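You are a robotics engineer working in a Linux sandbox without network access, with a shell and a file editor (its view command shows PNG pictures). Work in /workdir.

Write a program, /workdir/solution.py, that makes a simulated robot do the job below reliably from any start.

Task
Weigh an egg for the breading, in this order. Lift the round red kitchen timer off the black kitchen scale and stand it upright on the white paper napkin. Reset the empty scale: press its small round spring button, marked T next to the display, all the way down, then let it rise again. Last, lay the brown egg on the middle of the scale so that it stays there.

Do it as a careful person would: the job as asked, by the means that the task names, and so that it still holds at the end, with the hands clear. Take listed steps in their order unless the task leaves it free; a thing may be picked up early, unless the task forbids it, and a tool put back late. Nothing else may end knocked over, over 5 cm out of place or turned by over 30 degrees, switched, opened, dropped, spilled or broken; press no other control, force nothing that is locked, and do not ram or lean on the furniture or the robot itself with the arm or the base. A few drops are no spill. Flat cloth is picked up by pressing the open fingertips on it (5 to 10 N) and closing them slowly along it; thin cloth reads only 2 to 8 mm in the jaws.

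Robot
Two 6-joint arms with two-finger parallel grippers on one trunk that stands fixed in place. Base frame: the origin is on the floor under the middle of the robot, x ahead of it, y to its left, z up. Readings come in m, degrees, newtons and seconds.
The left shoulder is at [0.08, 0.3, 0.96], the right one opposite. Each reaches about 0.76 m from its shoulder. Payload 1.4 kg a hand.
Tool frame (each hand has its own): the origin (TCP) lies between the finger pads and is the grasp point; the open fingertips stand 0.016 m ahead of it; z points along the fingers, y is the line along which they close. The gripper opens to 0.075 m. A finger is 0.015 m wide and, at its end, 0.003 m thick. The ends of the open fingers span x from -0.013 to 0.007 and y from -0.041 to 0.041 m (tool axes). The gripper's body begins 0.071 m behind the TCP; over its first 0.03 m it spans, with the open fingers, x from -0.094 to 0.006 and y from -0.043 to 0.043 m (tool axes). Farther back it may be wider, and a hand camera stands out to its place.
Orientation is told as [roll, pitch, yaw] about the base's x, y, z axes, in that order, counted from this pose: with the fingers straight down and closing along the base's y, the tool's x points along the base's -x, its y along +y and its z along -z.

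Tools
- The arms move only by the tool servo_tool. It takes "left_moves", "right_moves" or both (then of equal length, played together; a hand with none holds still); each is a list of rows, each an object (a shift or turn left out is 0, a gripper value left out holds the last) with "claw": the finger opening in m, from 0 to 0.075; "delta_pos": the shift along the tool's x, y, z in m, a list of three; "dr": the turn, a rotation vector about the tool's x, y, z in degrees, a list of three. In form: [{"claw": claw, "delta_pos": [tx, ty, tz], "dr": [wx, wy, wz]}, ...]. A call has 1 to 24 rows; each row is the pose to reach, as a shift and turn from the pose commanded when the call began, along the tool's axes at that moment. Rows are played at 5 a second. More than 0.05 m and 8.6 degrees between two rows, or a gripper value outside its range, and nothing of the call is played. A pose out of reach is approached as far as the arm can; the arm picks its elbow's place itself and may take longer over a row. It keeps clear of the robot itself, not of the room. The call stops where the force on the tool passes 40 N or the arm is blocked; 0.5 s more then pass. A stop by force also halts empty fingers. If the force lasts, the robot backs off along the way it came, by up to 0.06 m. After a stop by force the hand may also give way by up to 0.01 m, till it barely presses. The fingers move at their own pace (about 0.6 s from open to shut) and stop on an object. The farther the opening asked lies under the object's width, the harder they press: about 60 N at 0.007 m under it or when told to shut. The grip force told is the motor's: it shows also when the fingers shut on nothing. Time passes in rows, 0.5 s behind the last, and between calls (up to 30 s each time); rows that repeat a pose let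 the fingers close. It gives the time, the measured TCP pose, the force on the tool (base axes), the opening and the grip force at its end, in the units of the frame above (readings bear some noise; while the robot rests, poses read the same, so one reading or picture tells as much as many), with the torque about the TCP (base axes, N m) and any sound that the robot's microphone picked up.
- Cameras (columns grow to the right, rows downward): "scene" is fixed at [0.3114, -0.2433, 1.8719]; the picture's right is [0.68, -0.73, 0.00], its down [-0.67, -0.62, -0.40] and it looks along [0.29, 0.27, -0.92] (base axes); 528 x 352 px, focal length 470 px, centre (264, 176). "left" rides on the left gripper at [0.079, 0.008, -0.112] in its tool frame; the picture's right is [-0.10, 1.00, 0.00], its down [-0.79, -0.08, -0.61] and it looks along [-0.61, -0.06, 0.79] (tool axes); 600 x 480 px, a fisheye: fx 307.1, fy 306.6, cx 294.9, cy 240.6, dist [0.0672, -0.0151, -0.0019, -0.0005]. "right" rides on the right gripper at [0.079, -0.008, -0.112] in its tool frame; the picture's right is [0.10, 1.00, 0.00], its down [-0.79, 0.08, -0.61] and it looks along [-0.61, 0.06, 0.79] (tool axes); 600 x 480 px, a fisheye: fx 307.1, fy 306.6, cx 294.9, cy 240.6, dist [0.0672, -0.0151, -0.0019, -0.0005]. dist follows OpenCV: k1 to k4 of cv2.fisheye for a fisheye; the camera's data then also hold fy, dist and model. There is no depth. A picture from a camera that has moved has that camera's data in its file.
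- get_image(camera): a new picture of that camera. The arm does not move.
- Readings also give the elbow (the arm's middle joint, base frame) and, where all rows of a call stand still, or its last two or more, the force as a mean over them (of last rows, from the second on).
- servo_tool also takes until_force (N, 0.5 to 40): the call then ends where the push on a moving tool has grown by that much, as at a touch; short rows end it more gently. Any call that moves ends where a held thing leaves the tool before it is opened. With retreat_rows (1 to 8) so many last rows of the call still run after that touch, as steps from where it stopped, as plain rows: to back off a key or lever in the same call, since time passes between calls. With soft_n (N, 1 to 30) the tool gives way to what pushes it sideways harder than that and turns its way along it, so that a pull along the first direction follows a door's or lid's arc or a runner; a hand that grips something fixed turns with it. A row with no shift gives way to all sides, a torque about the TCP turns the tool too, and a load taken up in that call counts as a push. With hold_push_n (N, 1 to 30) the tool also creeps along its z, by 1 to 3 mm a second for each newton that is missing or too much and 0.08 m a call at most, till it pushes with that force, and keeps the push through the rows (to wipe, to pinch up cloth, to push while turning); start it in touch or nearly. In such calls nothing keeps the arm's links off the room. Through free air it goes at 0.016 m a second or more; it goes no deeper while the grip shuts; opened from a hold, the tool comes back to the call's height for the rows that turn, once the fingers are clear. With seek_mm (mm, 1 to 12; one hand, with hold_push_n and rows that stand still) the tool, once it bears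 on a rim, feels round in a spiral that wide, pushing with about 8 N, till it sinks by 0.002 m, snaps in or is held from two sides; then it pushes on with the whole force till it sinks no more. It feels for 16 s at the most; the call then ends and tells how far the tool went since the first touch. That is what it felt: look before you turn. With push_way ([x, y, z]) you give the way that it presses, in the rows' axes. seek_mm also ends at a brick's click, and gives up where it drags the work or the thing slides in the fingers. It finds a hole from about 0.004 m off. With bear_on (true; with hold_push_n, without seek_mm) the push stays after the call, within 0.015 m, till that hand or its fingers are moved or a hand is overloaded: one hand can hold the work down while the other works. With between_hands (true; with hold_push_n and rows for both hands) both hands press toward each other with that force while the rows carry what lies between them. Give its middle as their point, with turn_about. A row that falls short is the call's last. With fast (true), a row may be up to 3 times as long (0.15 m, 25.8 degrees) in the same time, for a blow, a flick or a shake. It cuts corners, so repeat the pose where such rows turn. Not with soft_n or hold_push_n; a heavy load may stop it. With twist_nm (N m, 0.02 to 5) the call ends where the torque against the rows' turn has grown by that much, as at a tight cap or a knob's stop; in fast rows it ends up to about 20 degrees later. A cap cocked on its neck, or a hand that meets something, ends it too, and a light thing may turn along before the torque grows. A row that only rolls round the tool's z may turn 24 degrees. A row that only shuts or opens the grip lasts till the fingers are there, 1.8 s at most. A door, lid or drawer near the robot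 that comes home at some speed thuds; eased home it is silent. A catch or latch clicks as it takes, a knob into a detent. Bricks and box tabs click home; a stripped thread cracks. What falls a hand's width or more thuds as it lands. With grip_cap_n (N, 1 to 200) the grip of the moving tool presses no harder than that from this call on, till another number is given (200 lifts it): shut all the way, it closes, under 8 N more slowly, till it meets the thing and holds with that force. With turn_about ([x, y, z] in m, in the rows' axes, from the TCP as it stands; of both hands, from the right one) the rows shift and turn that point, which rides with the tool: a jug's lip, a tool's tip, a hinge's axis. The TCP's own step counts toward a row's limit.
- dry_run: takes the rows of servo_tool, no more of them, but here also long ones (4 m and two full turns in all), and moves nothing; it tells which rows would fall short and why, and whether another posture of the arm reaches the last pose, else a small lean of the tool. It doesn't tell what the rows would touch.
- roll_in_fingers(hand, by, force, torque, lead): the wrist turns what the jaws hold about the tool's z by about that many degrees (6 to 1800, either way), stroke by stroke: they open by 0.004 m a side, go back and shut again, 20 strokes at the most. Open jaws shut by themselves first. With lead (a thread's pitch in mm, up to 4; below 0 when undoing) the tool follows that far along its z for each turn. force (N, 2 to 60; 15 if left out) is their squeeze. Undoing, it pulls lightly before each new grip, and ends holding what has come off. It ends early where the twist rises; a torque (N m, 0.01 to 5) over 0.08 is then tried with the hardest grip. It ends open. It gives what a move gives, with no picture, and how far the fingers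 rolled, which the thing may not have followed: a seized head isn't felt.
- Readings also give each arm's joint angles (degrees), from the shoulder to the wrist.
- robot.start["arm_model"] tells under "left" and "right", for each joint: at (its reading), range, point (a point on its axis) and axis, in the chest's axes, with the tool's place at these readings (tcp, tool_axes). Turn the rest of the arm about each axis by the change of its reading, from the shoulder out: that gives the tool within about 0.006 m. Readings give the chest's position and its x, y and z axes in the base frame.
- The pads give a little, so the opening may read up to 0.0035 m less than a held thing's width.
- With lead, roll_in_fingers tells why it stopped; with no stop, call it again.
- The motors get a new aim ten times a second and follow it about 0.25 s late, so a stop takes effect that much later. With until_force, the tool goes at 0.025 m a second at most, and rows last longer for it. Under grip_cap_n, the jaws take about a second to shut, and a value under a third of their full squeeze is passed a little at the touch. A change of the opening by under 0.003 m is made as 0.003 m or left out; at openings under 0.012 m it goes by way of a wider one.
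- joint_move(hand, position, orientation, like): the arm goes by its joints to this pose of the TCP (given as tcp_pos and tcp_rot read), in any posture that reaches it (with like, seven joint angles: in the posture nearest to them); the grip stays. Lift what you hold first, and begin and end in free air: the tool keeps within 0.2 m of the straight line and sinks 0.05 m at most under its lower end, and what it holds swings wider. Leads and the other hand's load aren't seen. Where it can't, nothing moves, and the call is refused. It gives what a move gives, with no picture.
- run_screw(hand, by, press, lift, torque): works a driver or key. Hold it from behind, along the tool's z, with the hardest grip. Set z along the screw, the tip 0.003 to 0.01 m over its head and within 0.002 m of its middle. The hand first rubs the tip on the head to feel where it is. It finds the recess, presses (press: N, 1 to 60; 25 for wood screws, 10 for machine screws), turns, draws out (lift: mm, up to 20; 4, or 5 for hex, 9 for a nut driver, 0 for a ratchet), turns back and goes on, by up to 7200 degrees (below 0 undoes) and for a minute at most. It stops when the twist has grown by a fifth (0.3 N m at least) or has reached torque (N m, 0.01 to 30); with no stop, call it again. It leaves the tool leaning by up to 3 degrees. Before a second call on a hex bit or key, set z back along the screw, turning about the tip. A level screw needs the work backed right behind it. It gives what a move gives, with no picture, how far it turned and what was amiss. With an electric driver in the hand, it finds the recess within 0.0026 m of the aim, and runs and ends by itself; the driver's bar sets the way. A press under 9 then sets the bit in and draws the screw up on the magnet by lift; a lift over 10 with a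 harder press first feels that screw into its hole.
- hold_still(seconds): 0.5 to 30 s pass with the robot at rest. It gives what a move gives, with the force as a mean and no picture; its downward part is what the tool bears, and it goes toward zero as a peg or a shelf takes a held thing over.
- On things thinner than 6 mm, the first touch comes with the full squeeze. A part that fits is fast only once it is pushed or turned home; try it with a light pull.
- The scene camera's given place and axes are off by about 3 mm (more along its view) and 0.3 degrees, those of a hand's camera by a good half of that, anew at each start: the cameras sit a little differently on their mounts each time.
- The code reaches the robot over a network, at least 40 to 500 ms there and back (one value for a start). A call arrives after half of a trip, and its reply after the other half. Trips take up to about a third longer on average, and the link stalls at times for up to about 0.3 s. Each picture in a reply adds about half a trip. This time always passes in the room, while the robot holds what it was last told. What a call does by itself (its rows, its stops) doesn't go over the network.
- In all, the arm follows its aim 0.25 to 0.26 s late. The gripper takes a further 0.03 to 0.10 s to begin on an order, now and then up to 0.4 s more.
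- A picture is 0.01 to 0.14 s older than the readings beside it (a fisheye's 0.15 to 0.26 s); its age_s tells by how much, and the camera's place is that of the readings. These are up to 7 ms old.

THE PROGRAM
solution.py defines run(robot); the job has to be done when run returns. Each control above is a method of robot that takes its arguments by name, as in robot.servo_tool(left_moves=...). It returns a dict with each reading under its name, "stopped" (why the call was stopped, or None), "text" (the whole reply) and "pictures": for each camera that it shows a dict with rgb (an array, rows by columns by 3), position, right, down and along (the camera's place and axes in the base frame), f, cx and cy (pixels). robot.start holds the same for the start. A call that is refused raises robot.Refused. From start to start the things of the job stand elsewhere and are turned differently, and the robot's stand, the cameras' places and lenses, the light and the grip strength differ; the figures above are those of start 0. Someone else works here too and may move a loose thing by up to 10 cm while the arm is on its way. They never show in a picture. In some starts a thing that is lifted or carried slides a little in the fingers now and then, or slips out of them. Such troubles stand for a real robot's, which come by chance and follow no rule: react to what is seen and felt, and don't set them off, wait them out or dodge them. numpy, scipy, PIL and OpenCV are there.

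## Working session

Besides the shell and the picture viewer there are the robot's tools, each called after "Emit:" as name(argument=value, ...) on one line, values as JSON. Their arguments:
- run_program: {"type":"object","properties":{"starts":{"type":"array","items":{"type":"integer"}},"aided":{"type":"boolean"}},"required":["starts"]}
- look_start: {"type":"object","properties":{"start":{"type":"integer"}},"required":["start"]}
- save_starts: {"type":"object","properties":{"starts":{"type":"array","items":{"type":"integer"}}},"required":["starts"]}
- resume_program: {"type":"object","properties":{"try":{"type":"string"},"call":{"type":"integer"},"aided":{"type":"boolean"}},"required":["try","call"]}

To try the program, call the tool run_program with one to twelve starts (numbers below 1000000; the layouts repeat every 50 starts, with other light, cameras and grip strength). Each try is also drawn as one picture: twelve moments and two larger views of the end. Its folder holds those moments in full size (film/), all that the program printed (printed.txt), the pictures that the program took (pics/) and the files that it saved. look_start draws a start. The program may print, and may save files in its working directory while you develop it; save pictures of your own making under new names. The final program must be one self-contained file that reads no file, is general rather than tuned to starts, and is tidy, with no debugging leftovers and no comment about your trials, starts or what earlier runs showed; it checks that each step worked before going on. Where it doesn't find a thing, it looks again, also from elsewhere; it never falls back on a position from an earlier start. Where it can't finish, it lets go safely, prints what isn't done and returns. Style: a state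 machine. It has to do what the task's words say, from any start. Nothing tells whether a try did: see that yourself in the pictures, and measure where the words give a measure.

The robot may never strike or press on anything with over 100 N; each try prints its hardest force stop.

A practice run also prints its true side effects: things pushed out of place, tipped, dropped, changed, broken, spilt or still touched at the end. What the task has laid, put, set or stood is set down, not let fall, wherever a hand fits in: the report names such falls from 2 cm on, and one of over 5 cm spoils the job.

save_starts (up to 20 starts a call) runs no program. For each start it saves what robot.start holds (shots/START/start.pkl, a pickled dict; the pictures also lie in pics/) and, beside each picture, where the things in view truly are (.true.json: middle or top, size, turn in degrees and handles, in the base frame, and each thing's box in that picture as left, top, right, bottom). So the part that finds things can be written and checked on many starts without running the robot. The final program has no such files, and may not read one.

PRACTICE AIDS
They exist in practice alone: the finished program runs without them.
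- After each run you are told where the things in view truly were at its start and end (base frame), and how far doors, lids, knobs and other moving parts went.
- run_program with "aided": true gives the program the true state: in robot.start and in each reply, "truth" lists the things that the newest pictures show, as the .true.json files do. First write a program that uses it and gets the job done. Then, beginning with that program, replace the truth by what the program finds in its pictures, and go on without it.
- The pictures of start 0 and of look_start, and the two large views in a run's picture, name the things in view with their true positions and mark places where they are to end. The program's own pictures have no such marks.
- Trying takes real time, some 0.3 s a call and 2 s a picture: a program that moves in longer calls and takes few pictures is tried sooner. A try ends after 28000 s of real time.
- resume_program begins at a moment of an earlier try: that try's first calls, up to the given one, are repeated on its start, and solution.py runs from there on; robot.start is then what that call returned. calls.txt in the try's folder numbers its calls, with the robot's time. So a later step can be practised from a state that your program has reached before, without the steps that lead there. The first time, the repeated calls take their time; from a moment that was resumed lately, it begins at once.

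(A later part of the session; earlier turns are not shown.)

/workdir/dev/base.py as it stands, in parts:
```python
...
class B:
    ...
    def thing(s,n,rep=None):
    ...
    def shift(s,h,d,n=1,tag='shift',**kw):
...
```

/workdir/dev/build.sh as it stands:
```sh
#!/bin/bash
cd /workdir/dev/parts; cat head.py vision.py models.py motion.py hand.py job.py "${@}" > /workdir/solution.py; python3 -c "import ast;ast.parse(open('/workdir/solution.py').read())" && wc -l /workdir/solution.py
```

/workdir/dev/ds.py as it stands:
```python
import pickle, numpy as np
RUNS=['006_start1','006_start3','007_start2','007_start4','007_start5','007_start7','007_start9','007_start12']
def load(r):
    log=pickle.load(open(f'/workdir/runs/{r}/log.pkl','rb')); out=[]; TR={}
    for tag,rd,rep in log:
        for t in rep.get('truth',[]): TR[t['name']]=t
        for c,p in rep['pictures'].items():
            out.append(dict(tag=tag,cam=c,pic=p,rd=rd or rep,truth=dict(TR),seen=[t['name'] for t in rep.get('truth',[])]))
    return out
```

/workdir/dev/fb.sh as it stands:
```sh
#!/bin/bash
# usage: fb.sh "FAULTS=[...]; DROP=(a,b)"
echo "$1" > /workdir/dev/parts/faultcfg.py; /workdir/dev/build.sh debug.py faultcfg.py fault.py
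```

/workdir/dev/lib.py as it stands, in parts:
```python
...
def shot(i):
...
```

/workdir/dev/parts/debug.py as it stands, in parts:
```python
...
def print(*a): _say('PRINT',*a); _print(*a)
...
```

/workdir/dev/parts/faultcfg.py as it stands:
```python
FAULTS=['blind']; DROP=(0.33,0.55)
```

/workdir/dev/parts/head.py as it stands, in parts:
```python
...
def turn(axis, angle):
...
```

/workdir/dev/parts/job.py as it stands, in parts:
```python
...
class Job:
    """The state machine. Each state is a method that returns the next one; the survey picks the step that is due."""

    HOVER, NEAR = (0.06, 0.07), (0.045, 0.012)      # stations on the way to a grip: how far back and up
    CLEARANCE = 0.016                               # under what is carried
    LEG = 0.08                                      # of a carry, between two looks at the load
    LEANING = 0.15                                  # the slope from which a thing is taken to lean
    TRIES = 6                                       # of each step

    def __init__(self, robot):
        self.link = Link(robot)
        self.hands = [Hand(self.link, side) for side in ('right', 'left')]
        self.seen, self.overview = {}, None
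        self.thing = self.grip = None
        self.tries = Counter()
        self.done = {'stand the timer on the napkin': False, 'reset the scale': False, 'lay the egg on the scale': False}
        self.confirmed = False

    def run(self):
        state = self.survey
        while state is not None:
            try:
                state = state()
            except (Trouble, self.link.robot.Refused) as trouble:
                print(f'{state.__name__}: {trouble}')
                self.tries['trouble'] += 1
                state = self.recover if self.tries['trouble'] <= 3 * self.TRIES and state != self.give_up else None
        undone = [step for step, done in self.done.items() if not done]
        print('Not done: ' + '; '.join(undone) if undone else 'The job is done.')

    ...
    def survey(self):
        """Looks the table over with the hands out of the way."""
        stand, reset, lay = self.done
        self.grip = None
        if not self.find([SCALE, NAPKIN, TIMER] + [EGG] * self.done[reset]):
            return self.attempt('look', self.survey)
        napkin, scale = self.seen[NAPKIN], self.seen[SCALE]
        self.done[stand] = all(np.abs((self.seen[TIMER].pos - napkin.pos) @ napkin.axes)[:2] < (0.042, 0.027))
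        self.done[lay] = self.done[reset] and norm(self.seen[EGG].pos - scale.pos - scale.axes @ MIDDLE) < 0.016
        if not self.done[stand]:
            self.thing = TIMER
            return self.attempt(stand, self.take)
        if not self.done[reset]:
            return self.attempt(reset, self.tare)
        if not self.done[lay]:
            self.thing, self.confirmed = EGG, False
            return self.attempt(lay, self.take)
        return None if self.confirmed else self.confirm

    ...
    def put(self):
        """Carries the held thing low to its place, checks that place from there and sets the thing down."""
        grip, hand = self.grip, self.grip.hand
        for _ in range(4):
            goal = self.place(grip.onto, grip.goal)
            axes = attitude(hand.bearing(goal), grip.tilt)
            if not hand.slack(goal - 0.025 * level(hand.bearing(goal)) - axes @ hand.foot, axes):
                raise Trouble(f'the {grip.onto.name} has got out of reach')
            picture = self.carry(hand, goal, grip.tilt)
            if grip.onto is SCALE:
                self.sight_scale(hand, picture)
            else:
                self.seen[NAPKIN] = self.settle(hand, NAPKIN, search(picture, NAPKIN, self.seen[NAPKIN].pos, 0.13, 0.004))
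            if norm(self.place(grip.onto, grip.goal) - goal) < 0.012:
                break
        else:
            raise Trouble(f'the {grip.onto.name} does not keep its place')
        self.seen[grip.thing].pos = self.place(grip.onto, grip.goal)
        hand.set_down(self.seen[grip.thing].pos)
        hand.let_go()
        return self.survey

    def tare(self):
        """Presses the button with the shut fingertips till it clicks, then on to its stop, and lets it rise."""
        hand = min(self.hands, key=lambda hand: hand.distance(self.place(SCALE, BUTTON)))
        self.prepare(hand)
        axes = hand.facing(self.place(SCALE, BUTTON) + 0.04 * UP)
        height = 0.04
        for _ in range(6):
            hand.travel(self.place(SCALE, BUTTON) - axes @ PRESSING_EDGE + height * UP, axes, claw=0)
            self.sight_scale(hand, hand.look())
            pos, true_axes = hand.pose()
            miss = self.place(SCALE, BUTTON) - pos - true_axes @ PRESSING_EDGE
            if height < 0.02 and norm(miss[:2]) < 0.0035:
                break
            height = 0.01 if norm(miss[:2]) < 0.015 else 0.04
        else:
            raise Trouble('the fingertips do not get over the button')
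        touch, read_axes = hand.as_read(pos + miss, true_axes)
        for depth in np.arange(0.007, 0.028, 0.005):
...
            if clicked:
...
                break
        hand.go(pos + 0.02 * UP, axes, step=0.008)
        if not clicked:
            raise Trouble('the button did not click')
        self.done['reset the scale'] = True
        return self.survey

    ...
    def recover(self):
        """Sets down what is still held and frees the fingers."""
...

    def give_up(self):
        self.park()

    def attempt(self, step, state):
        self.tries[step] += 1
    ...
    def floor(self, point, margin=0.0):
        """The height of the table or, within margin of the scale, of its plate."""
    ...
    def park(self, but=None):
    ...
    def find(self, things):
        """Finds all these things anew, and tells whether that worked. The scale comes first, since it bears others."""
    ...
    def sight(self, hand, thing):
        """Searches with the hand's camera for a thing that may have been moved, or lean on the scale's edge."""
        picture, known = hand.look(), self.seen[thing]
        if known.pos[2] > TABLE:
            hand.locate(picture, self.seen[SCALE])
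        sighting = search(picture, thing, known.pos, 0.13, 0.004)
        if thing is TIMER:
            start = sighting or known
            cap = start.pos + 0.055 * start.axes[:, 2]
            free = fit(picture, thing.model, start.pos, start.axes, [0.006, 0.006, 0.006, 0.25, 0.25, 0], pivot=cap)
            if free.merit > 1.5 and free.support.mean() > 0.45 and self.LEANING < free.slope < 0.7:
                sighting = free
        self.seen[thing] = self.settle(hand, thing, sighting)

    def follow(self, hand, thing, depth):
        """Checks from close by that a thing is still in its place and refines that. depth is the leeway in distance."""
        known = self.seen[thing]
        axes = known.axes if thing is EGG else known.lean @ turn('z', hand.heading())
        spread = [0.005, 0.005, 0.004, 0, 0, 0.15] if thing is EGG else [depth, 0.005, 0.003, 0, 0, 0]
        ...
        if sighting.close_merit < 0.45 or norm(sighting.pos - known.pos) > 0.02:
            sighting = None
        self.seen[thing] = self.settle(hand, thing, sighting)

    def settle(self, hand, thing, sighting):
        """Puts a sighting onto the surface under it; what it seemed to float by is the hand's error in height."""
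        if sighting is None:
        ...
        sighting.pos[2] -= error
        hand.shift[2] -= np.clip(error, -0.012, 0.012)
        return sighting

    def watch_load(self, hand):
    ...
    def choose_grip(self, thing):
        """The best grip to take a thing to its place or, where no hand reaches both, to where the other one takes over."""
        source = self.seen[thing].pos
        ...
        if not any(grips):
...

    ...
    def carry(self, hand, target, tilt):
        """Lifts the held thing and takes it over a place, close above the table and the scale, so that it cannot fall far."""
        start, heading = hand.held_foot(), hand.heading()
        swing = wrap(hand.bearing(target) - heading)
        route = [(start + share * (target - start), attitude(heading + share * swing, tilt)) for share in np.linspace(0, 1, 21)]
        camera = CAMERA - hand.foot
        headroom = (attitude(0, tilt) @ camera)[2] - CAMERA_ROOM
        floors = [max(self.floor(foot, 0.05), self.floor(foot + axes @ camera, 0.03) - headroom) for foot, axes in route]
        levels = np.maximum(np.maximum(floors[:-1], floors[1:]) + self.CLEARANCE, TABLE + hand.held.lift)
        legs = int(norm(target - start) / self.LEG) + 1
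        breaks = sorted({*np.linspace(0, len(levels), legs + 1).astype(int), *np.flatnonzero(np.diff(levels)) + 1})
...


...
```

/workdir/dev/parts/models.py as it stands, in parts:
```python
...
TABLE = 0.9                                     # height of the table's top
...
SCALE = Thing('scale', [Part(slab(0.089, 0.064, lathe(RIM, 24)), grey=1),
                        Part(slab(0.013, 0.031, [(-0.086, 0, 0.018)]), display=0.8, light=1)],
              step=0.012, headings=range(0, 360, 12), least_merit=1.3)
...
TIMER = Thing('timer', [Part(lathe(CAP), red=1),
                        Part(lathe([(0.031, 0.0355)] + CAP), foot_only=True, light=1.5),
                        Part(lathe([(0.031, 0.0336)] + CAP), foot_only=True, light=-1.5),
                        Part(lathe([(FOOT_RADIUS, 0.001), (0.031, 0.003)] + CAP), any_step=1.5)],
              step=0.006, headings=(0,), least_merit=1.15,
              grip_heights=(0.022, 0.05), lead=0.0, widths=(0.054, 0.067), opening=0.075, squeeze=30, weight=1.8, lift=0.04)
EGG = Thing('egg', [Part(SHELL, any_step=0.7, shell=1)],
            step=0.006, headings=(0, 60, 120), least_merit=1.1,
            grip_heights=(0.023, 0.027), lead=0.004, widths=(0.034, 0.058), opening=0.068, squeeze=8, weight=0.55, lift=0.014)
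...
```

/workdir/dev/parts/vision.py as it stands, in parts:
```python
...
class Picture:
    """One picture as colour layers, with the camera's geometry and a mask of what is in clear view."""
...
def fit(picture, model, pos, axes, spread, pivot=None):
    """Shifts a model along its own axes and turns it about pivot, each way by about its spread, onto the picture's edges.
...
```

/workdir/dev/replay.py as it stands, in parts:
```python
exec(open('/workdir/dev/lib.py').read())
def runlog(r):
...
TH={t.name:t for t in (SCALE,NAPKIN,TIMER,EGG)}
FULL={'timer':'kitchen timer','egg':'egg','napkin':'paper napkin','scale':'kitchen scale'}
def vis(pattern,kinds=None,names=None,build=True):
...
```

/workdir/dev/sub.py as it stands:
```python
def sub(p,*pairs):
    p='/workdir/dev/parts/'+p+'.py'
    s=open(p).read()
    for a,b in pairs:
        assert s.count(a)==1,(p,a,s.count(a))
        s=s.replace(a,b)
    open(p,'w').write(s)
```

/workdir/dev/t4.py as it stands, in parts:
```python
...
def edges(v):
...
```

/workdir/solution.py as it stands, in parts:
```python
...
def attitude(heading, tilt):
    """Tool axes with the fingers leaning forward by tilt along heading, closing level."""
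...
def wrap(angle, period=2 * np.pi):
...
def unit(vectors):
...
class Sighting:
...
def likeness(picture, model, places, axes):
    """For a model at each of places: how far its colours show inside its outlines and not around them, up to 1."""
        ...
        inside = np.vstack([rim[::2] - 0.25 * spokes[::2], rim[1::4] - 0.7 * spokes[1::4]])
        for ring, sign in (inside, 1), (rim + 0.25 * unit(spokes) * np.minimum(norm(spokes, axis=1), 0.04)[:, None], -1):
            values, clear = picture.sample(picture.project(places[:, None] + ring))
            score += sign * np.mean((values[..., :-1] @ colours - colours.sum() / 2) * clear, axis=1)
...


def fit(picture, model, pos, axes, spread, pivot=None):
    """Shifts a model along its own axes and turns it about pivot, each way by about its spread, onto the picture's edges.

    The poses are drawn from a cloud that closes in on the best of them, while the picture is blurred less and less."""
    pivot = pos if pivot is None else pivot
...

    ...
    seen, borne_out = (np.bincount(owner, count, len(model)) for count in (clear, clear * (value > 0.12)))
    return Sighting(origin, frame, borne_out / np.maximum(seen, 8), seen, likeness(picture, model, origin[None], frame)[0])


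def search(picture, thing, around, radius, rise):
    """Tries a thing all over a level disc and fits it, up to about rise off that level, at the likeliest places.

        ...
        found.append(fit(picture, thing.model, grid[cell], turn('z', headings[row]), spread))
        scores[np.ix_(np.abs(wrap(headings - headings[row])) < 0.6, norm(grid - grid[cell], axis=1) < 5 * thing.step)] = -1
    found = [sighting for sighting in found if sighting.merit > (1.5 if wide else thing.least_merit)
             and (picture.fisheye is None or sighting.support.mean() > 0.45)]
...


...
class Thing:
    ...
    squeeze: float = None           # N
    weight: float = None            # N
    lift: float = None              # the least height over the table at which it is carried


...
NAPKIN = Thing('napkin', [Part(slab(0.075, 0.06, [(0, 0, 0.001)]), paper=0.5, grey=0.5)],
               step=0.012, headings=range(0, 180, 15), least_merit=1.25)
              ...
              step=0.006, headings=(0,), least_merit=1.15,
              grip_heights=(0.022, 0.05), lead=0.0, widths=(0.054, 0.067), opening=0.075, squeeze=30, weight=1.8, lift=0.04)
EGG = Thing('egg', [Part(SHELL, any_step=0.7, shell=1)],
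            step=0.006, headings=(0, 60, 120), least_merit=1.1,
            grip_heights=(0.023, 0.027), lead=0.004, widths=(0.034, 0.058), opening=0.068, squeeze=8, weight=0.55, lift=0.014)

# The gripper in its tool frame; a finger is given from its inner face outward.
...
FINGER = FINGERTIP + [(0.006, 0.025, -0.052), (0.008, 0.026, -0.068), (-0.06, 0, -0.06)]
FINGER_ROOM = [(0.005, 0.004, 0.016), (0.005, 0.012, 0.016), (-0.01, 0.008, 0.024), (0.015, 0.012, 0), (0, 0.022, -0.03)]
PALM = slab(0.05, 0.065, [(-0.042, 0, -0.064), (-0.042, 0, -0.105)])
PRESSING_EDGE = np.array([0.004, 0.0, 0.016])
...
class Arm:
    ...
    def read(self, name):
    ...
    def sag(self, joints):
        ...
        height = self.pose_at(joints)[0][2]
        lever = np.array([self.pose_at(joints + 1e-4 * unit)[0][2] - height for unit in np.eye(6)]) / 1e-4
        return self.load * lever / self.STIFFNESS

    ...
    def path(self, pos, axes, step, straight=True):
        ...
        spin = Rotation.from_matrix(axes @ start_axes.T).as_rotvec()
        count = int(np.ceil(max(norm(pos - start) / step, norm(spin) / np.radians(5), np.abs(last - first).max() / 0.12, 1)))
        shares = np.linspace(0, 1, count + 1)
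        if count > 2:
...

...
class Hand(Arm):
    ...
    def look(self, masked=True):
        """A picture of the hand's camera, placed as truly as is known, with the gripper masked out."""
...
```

```bash
cd /workdir; cat > /tmp/e.py <<'EOF'
exec(open('dev/sub.py').read())
sub('vision',
("""        for ring, sign in (inside, 1), (rim + 0.25 * unit(spokes) * np.minimum(norm(spokes, axis=1), 0.04)[:, None], -1):
""","""        outside = rim + 0.25 * unit(spokes) * np.minimum(norm(spokes, axis=1), 0.04)[:, None]
        for ring, sign in (inside, 1), (outside, -1):
"""),
("""    \"\"\"Shifts a model along its own axes and turns it about pivot, each way by about its spread, onto the picture's edges.

    The poses are drawn from a cloud that closes in on the best of them, while the picture is blurred less and less.\"\"\"""",
"""    \"\"\"Lays a model onto the picture's edges. spread tells how far it may shift along and turn about its own axes.

    Poses are drawn from a cloud that closes in on the best of them, while the picture is blurred less and less.\"\"\""""),
("""    return Sighting(origin, frame, borne_out / np.maximum(seen, 8), seen, likeness(picture, model, origin[None], frame)[0])
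""","""    colours = likeness(picture, model, origin[None], frame)[0]
    return Sighting(origin, frame, borne_out / np.maximum(seen, 8), seen, colours)
"""),
("""        scores[np.ix_(np.abs(wrap(headings - headings[row])) < 0.6, norm(grid - grid[cell], axis=1) < 5 * thing.step)] = -1
""","""        nearby = norm(grid - grid[cell], axis=1) < 5 * thing.step
        scores[np.ix_(np.abs(wrap(headings - headings[row])) < 0.6, nearby)] = -1
"""))
sub('models',
("grip_heights=(0.022, 0.05), lead=0.0, widths=(0.054, 0.067), opening=0.075, squeeze=30, weight=1.8, lift=0.04)",
 "grip_heights=(0.022, 0.05), lead=0.0, widths=(0.054, 0.067), opening=0.075,\n              squeeze=30, weight=1.8, lift=0.04)"),
("grip_heights=(0.023, 0.027), lead=0.004, widths=(0.034, 0.058), opening=0.068, squeeze=8, weight=0.55, lift=0.014)",
 "grip_heights=(0.023, 0.027), lead=0.004, widths=(0.034, 0.058), opening=0.068,\n            squeeze=8, weight=0.55, lift=0.014)"),
("(-0.01, 0.008, 0.024), (0.015, 0.012, 0), (0, 0.022, -0.03)]","(-0.01, 0.008, 0.024),\n               (0.015, 0.012, 0), (0, 0.022, -0.03)]"),
("weight: float = None            # N","weight: float = None            # N; None for a thing that is not carried"))
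sub('motion',
("""        count = int(np.ceil(max(norm(pos - start) / step, norm(spin) / np.radians(5), np.abs(last - first).max() / 0.12, 1)))
""","""        needs = norm(pos - start) / step, norm(spin) / np.radians(5), np.abs(last - first).max() / 0.12
        count = int(np.ceil(max(1, *needs)))
"""),
("joints + 1e-4 * unit)[0][2] - height for unit in np.eye(6)","joints + 1e-4 * way)[0][2] - height for way in np.eye(6)"))
sub('job',
("""    TRIES = 6                                       # of each step
""","""    TRIES = 6                                       # of each step
    STEPS = STAND, RESET, LAY = 'stand the timer on the napkin', 'reset the scale', 'lay the egg on the scale'
"""),
("""        self.done = {'stand the timer on the napkin': False, 'reset the scale': False, 'lay the egg on the scale': False}
""","""        self.done = dict.fromkeys(self.STEPS, False)
"""),
("""                self.tries['trouble'] += 1
                state = self.recover if self.tries['trouble'] <= 3 * self.TRIES and state != self.give_up else None
""","""                state = None if state == self.give_up else self.attempt(f'recover from {state.__name__}', self.recover)
"""),
("""        stand, reset, lay = self.done
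        self.grip = None
""","""        stand, reset, lay = self.STEPS
        self.done[stand] = self.done[lay] = False
        self.grip = None
"""),
("self.done['reset the scale'] = True","self.done[self.RESET] = True"),
("""    def give_up(self):
        self.park()
""","""    def give_up(self):
        self.recover()
        self.park()
"""),
("""                self.seen[NAPKIN] = self.settle(hand, NAPKIN, search(picture, NAPKIN, self.seen[NAPKIN].pos, 0.13, 0.004))
""","""                self.settle(hand, NAPKIN, search(picture, NAPKIN, self.seen[NAPKIN].pos, 0.13, 0.004))
"""),
("""                sighting = free
        self.seen[thing] = self.settle(hand, thing, sighting)""","""                sighting = free
        self.settle(hand, thing, sighting)"""),
("""            sighting = None
        self.seen[thing] = self.settle(hand, thing, sighting)""","""            sighting = None
        self.settle(hand, thing, sighting)"""),
("""Puts a sighting onto the surface under it; what it seemed to float by is the hand's error in height.""",
 """Notes a thing as standing on the surface under it; what it seemed to float by is the hand's own error."""),
("""        hand.shift[2] -= np.clip(error, -0.012, 0.012)
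        return sighting
""","""        hand.shift[2] -= np.clip(error, -0.012, 0.012)
        self.seen[thing] = sighting
"""),
("The best grip to take a thing to its place or, where no hand reaches both, to where the other one takes over.",
 "The best grip to take a thing to its place or, where no hand reaches both, to where the other takes over."),
("Lifts the held thing and takes it over a place, close above the table and the scale, so that it cannot fall far.",
 "Lifts the held thing and takes it over a place, low enough that it cannot fall far. Returns the last look."),
("""        route = [(start + share * (target - start), attitude(heading + share * swing, tilt)) for share in np.linspace(0, 1, 21)]
""","""        route = [(start + share * (target - start), attitude(heading + share * swing, tilt))
                 for share in np.linspace(0, 1, 21)]
"""),
("""        floors = [max(self.floor(foot, 0.05), self.floor(foot + axes @ camera, 0.03) - headroom) for foot, axes in route]
""","""        floors = [max(self.floor(foot, 0.05), self.floor(foot + axes @ camera, 0.03) - headroom)
                  for foot, axes in route]
"""))
EOF
python3 /tmp/e.py; dev/build.sh; awk 'length>120{print FILENAME": "FNR": "length": "$0}' solution.py; python3 -m pyflakes solution.py 2>&1 | head; sed -n 1,260p dev/parts/job.py
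```

```text
1064 /workdir/solution.py
python3.13: No module named pyflakes
# ---------------------------------------------------------------------------------------------------- the job

@dataclass
class Grip:
    """How one hand takes a thing to a place. The tool keeps its tilt, so that the thing is set down level."""
    hand: Hand
    thing: Thing
    lean: np.ndarray    # of the thing as it is taken
    heading: float
    tilt: float
    onto: Thing
    goal: np.ndarray    # where the foot is to go, in the frame of what it goes onto
    height: float = 0   # of the TCP over the thing's foot
    cost: float = 0

    @property
    def axes(self):
        return self.lean @ attitude(self.heading, self.tilt)

    def station(self, foot, back=0.0, up=0.0):
        return foot + self.height * self.lean[:, 2] + up * UP - (self.thing.lead + back) * level(self.heading)


class Job:
    """The state machine. Each state is a method that returns the next one; the survey picks the step that is due."""

    HOVER, NEAR = (0.06, 0.07), (0.045, 0.012)      # stations on the way to a grip: how far back and up
    CLEARANCE = 0.016                               # under what is carried
    LEG = 0.08                                      # of a carry, between two looks at the load
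    LEANING = 0.15                                  # the slope from which a thing is taken to lean
    TRIES = 6                                       # of each step
    STEPS = STAND, RESET, LAY = 'stand the timer on the napkin', 'reset the scale', 'lay the egg on the scale'

    def __init__(self, robot):
        self.link = Link(robot)
        self.hands = [Hand(self.link, side) for side in ('right', 'left')]
        self.seen, self.overview = {}, None
        self.thing = self.grip = None
        self.tries = Counter()
        self.done = dict.fromkeys(self.STEPS, False)
        self.confirmed = False

    def run(self):
        state = self.survey
        while state is not None:
            try:
                state = state()
            except (Trouble, self.link.robot.Refused) as trouble:
                print(f'{state.__name__}: {trouble}')
                state = None if state == self.give_up else self.attempt(f'recover from {state.__name__}', self.recover)
        undone = [step for step, done in self.done.items() if not done]
        print('Not done: ' + '; '.join(undone) if undone else 'The job is done.')

    # States

    def survey(self):
        """Looks the table over with the hands out of the way."""
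        stand, reset, lay = self.STEPS
        self.done[stand] = self.done[lay] = False
        self.grip = None
        if not self.find([SCALE, NAPKIN, TIMER] + [EGG] * self.done[reset]):
            return self.attempt('look', self.survey)
        napkin, scale = self.seen[NAPKIN], self.seen[SCALE]
        self.done[stand] = all(np.abs((self.seen[TIMER].pos - napkin.pos) @ napkin.axes)[:2] < (0.042, 0.027))
        self.done[lay] = self.done[reset] and norm(self.seen[EGG].pos - scale.pos - scale.axes @ MIDDLE) < 0.016
        if not self.done[stand]:
            self.thing = TIMER
            return self.attempt(stand, self.take)
        if not self.done[reset]:
            return self.attempt(reset, self.tare)
        if not self.done[lay]:
            self.thing, self.confirmed = EGG, False
            return self.attempt(lay, self.take)
        return None if self.confirmed else self.confirm

    def take(self):
        """Closes in on the thing by stages, looking at each, then grips it."""
        thing = self.thing
        for _ in range(8):
            self.grip = grip = self.choose_grip(thing)
            hand, before = grip.hand, self.seen[thing].pos
            self.prepare(hand)
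            hover = grip.station(before, *self.HOVER)
            there = norm(hover - hand.pose()[0]) < 0.02 and abs(wrap(grip.heading - hand.heading())) < 0.3
            if there:
                self.link.call('hold_still', seconds=0.5)
            else:
                hand.travel(hover, grip.axes, claw=thing.opening)
            self.sight(hand, thing)
            if there and norm(self.seen[thing].pos - before) < 0.006:
                break
        else:
            raise Trouble(f'the {thing.name} does not keep its place')
        hand.go(grip.station(self.seen[thing].pos, *self.NEAR), grip.axes, within=0.004, step=0.015)
        self.follow(hand, thing, depth=0.005)
        for _ in range(3):
            hand.go(grip.station(self.seen[thing].pos), grip.axes, step=0.01)
            self.follow(hand, thing, depth=0)
            miss = (grip.station(self.seen[thing].pos) - hand.pose()[0]) @ turn('z', grip.heading)
            if all(np.abs(miss) < (0.005, 0.003, 0.004)):
                break
        if norm(miss) > 0.01:
            raise Trouble(f'the fingers do not get round the {thing.name}')
        hand.seize(thing, self.seen[thing].pos)
        return self.put

    def put(self):
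        """Carries the held thing low to its place, checks that place from there and sets the thing down."""
        grip, hand = self.grip, self.grip.hand
        for _ in range(4):
            goal = self.place(grip.onto, grip.goal)
            axes = attitude(hand.bearing(goal), grip.tilt)
            if not hand.slack(goal - 0.025 * level(hand.bearing(goal)) - axes @ hand.foot, axes):
                raise Trouble(f'the {grip.onto.name} has got out of reach')
            picture = self.carry(hand, goal, grip.tilt)
            if grip.onto is SCALE:
                self.sight_scale(hand, picture)
            else:
                self.settle(hand, NAPKIN, search(picture, NAPKIN, self.seen[NAPKIN].pos, 0.13, 0.004))
            if norm(self.place(grip.onto, grip.goal) - goal) < 0.012:
                break
        else:
            raise Trouble(f'the {grip.onto.name} does not keep its place')
        self.seen[grip.thing].pos = self.place(grip.onto, grip.goal)
        hand.set_down(self.seen[grip.thing].pos)
        hand.let_go()
        return self.survey

    def tare(self):
        """Presses the button with the shut fingertips till it clicks, then on to its stop, and lets it rise."""
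        hand = min(self.hands, key=lambda hand: hand.distance(self.place(SCALE, BUTTON)))
        self.prepare(hand)
        axes = hand.facing(self.place(SCALE, BUTTON) + 0.04 * UP)
        height = 0.04
        for _ in range(6):
            hand.travel(self.place(SCALE, BUTTON) - axes @ PRESSING_EDGE + height * UP, axes, claw=0)
            self.sight_scale(hand, hand.look())
            pos, true_axes = hand.pose()
            miss = self.place(SCALE, BUTTON) - pos - true_axes @ PRESSING_EDGE
            if height < 0.02 and norm(miss[:2]) < 0.0035:
                break
            height = 0.01 if norm(miss[:2]) < 0.015 else 0.04
        else:
            raise Trouble('the fingertips do not get over the button')
        touch, read_axes = hand.as_read(pos + miss, true_axes)
        for depth in np.arange(0.007, 0.028, 0.005):
            clicked = 'click' in hand.push(touch - depth * UP, read_axes)
            if clicked:
                hand.push(touch - (depth + 0.009) * UP, read_axes)
                break
        hand.go(pos + 0.02 * UP, axes, step=0.008)
        if not clicked:
            raise Trouble('the button did not click')
        self.done[self.RESET] = True
        return self.survey

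    def confirm(self):
        """Gives the egg time to roll off, if it is going to."""
        self.link.call('hold_still', seconds=3)
        self.confirmed = True
        return self.survey

    def recover(self):
        """Sets down what is still held and frees the fingers."""
        for hand in self.hands:
            if hand.held is not None:
                foot = hand.held_foot()
                self.seen[hand.held].pos = np.r_[foot[:2], self.floor(foot, 0.03)]
                if hand.holding():
                    hand.set_down(self.seen[hand.held].pos)
                hand.let_go()
            elif hand.pose()[0][2] < TABLE + 0.06 and not hand.parked:
                pos, axes = hand.pose()
                hand.go(pos - 0.02 * level(hand.heading()) + 0.03 * UP, axes, step=0.012)
        return self.survey

    def give_up(self):
        self.recover()
        self.park()

    def attempt(self, step, state):
        self.tries[step] += 1
        return state if self.tries[step] <= self.TRIES else self.give_up

    # Where things are

    def place(self, thing, point):
        return self.seen[thing].pos + self.seen[thing].axes @ point

    def floor(self, point, margin=0.0):
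        """The height of the table or, within margin of the scale, of its plate."""
        scale = self.seen[SCALE]
        over = all(np.abs((point - scale.pos) @ scale.axes)[:2] < PLATE[:2] + margin)
        return TABLE + over * PLATE[2]

    def grounded(self, thing, sighting):
        """Where a thing that is seen so has its foot. One that leans has its rim on the table."""
        if thing.weight and sighting.slope < self.LEANING:
            return np.r_[sighting.pos[:2], self.floor(sighting.pos)]
        return np.r_[sighting.pos[:2], TABLE + FOOT_RADIUS * sighting.slope]

    def park(self, but=None):
        for hand in self.hands:
            if hand is not but:
                hand.park()

    def views(self):
        """Pictures of the table, each with how far off its levels may be: the scene camera's, then the hands'."""
        self.park()
        self.overview = Picture(self.link.call('get_image', camera='scene')['pictures']['scene'])
        yield self.overview, 0.0
        for hand in self.hands:
            for heading in np.radians([35, 20, 0]) * hand.inward:
                hand.travel(hand.outpost(heading, 0.46, 0.15), attitude(heading, 0.45), claw=0.075)
                picture = hand.look()
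                if SCALE in self.seen:
                    hand.locate(picture, self.seen[SCALE])
                yield picture, 0.008
            hand.park()

    def find(self, things):
        """Finds all these things anew, and tells whether that worked. The scale comes first, since it bears others."""
        missing = list(things)
        for picture, rise in self.views():
            for thing in list(missing):
                if not (thing.weight and SCALE in missing) and self.spot(picture, thing, rise):
                    missing.remove(thing)
            if not missing:
                break
        else:
            print('not found: ' + ', '.join(thing.name for thing in missing))
        self.park()
        return not missing

    def spot(self, picture, thing, rise):
        """Searches a picture for a thing: where it was, then all over the table, then on the scale."""
        areas = [(self.seen[thing].pos, 0.06)] if thing in self.seen else []
        areas += [(np.array([0.55, 0.0, TABLE]), 0.55)] + ([(self.place(SCALE, MIDDLE), 0.21)] if thing.weight else [])
        sighting = next(filter(None, (search(picture, thing, *area, rise) for area in areas)), None)
        if sighting and thing.weight:
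            sighting = search(picture, thing, self.grounded(thing, sighting), 0.03, rise)
        if sighting:
            sighting.pos = self.grounded(thing, sighting)
            self.seen[thing] = sighting
        return sighting is not None

    def prepare(self, hand):
        """Makes room for a hand and, before its first work, finds where its camera and the hand itself truly are."""
        self.park(but=hand)
        if not hand.calibrated:
            hand.calibrate()
        if not hand.located:
            middle = self.seen[SCALE].pos
            lookout = middle - 0.1 * level(hand.bearing(middle)) + 0.135 * UP
            hand.travel(lookout, hand.facing(lookout), claw=0.075)
            self.sight_scale(hand, hand.look())

    def sight_scale(self, hand, picture):
        """Locates the hand by the scale, which is searched for if it is no longer where it was."""
        if not hand.locate(picture, self.seen[SCALE]):
```

```bash
cd /workdir; cat > dev/t27.py <<'EOF'
exec(open('/workdir/dev/replay.py').read())
import traceback,warnings
warnings.simplefilter('error')
rng=np.random.default_rng(int(sys.argv[1])); n=0; bad=0; t0=time.time(); slow=0
for v in vis('01[5-8]*',['follow','search','locate','watch_load']):
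    if v['cam']=='scene' or rng.random()>0.12: continue
    pic=v['pic']
    for th in TH.values():
        for rep in range(2):
            p=np.r_[pic.origin[:2]+rng.normal(0,0.12 if rep else 0.02,2),TABLE+rng.choice([0,0.018])]
            t1=time.time()
            try:
                fit(pic,th.model,p,turn('z',rng.uniform(0,6)),[0.01]*3+[0.05]*3,pivot=pic.origin)
                if rng.random()<0.3: search(pic,th,p,0.13,0.004)
            except Exception as e:
                bad+=1; print(th.name,np.round((p-pic.origin)*1e3),traceback.format_exc().split('\n')[-5:-1])
            slow=max(slow,time.time()-t1); n+=1
    if time.time()-t0>240: break
print(n,bad,'slowest',slow)
EOF
nproc; (python3 dev/t27.py 1 > /tmp/f1 2>&1 & python3 dev/t27.py 2 > /tmp/f2 2>&1; wait); tail -n 8 /tmp/f1 /tmp/f2 | cut -c1-400; cat > dev/t28.py <<'EOF'
exec(open('/workdir/dev/lib.py').read())
FULL={'timer':'kitchen timer','egg':'egg','napkin':'paper napkin','scale':'kitchen scale'}
for i in range(20):
    s,T=shot(i)
    class R: start=s
    j=Job(R()); j.overview=Picture(s['pictures']['scene']); j.park=lambda:0; j.views=lambda:iter([(j.overview,0.0)])
    ok=j.find([SCALE,NAPKIN,TIMER,EGG])
    g=[j.choose_grip(t) for t in (TIMER,EGG) if t in j.seen]
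    print(i,ok,' '.join(f"{t.name[0]}{norm(v.pos[:2]-T[FULL[t.name]]['centre'][:2])*1e3:.0f}/{v.merit:.2f}" for t,v in j.seen.items() if FULL[t.name] in T),' '.join(f"{x.hand.side[0]}:t{np.degrees(x.tilt):.0f}h{x.height*1e3:.0f}c{x.cost:.1f}" for x in g))
EOF
python3 dev/t28.py
```

```text
2
==> /tmp/f1 <==
Traceback (most recent call last):
  File "<string>", line 9, in vis
ResourceWarning: unclosed file <_io.BufferedReader name='/workdir/runs/017_start69/vis.pkl'>
Exception ignored in: <_io.FileIO name='/workdir/runs/017_start69/log.pkl' mode='rb' closefd=True>
Traceback (most recent call last):
  File "<string>", line 3, in runlog
ResourceWarning: unclosed file <_io.BufferedReader name='/workdir/runs/017_start69/log.pkl'>
960 0 slowest 2.654357433319092

==> /tmp/f2 <==
Traceback (most recent call last):
  File "<string>", line 9, in vis
ResourceWarning: unclosed file <_io.BufferedReader name='/workdir/runs/017_start63/vis.pkl'>
Exception ignored in: <_io.FileIO name='/workdir/runs/017_start63/log.pkl' mode='rb' closefd=True>
Traceback (most recent call last):
  File "<string>", line 3, in runlog
ResourceWarning: unclosed file <_io.BufferedReader name='/workdir/runs/017_start63/log.pkl'>
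880 0 slowest 3.910043478012085
0 True s2/1.80 n1/2.00 t3/1.97 e7/1.92 r:t50h22c1.6 l:t48h23c2.0
1 True s5/1.75 n5/2.00 t3/1.97 e3/1.88 r:t50h22c1.6 l:t48h23c1.8
2 True s2/1.78 n3/2.00 t1/1.98 e1/1.93 r:t54h22c2.0 l:t54h23c1.9
3 True s3/1.78 n4/1.99 t3/1.96 e2/1.93 r:t40h22c1.1 r:t48h23c3.5
4 True s12/1.83 n12/2.00 t13/1.96 e13/1.84 r:t46h22c1.3 l:t32h23c0.7
5 True s4/1.79 n4/1.95 t4/1.88 e5/1.85 r:t46h22c1.3 l:t34h23c0.8
6 True s3/1.79 n4/1.99 t2/1.95 e3/1.81 r:t50h22c1.6 l:t50h23c3.5
7 True s2/1.83 n1/2.00 t1/1.96 e2/1.86 r:t56h24c2.0 l:t44h23c1.4
8 True s9/1.82 n5/1.98 t9/1.97 e9/1.88 r:t54h22c1.8 l:t44h23c1.3
9 True s2/1.79 n2/1.99 t1/1.95 e4/1.88 l:t48h22c1.4 l:t30h23c0.6
10 True s3/1.83 n3/2.00 t2/1.97 e2/1.91 r:t50h22c1.6 l:t50h23c2.0
11 True s5/1.82 n8/2.00 t4/1.93 e3/1.91 r:t46h22c1.4 l:t36h23c2.3
12 True s5/1.77 n7/1.96 t4/1.88 e5/1.84 r:t50h22c1.6 l:t48h23c4.2
13 True s6/1.77 n5/1.97 t6/1.91 e7/1.81 l:t46h22c1.3 l:t30h23c1.0
14 True s7/1.84 n6/1.98 t8/1.97 e8/1.88 r:t50h22c1.6 l:t48h23c1.5
15 True s7/1.75 n9/1.96 t10/1.89 e11/1.80 r:t48h22c1.4 l:t38h23c1.4
16 True s5/1.71 n7/1.98 t5/1.92 e3/1.82 r:t48h22c1.4 l:t36h23c1.5
17 True s3/1.71 n4/1.98 t3/1.92 e4/1.81 l:t48h22c1.4 l:t30h23c0.6
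18 True s5/1.82 n8/2.00 t7/1.98 e6/1.90 l:t46h22c1.3 r:t52h23c1.8
19 True s8/1.76 n7/1.99 t6/1.95 e9/1.79 r:t46h22c1.4 l:t36h23c2.1
```

```bash
cd /workdir; dev/fb.sh "FAULTS=['dropegg','droptimer dropegg','none']; DROP=(0.15,0.95)"
```

```text
1176 /workdir/solution.py
```

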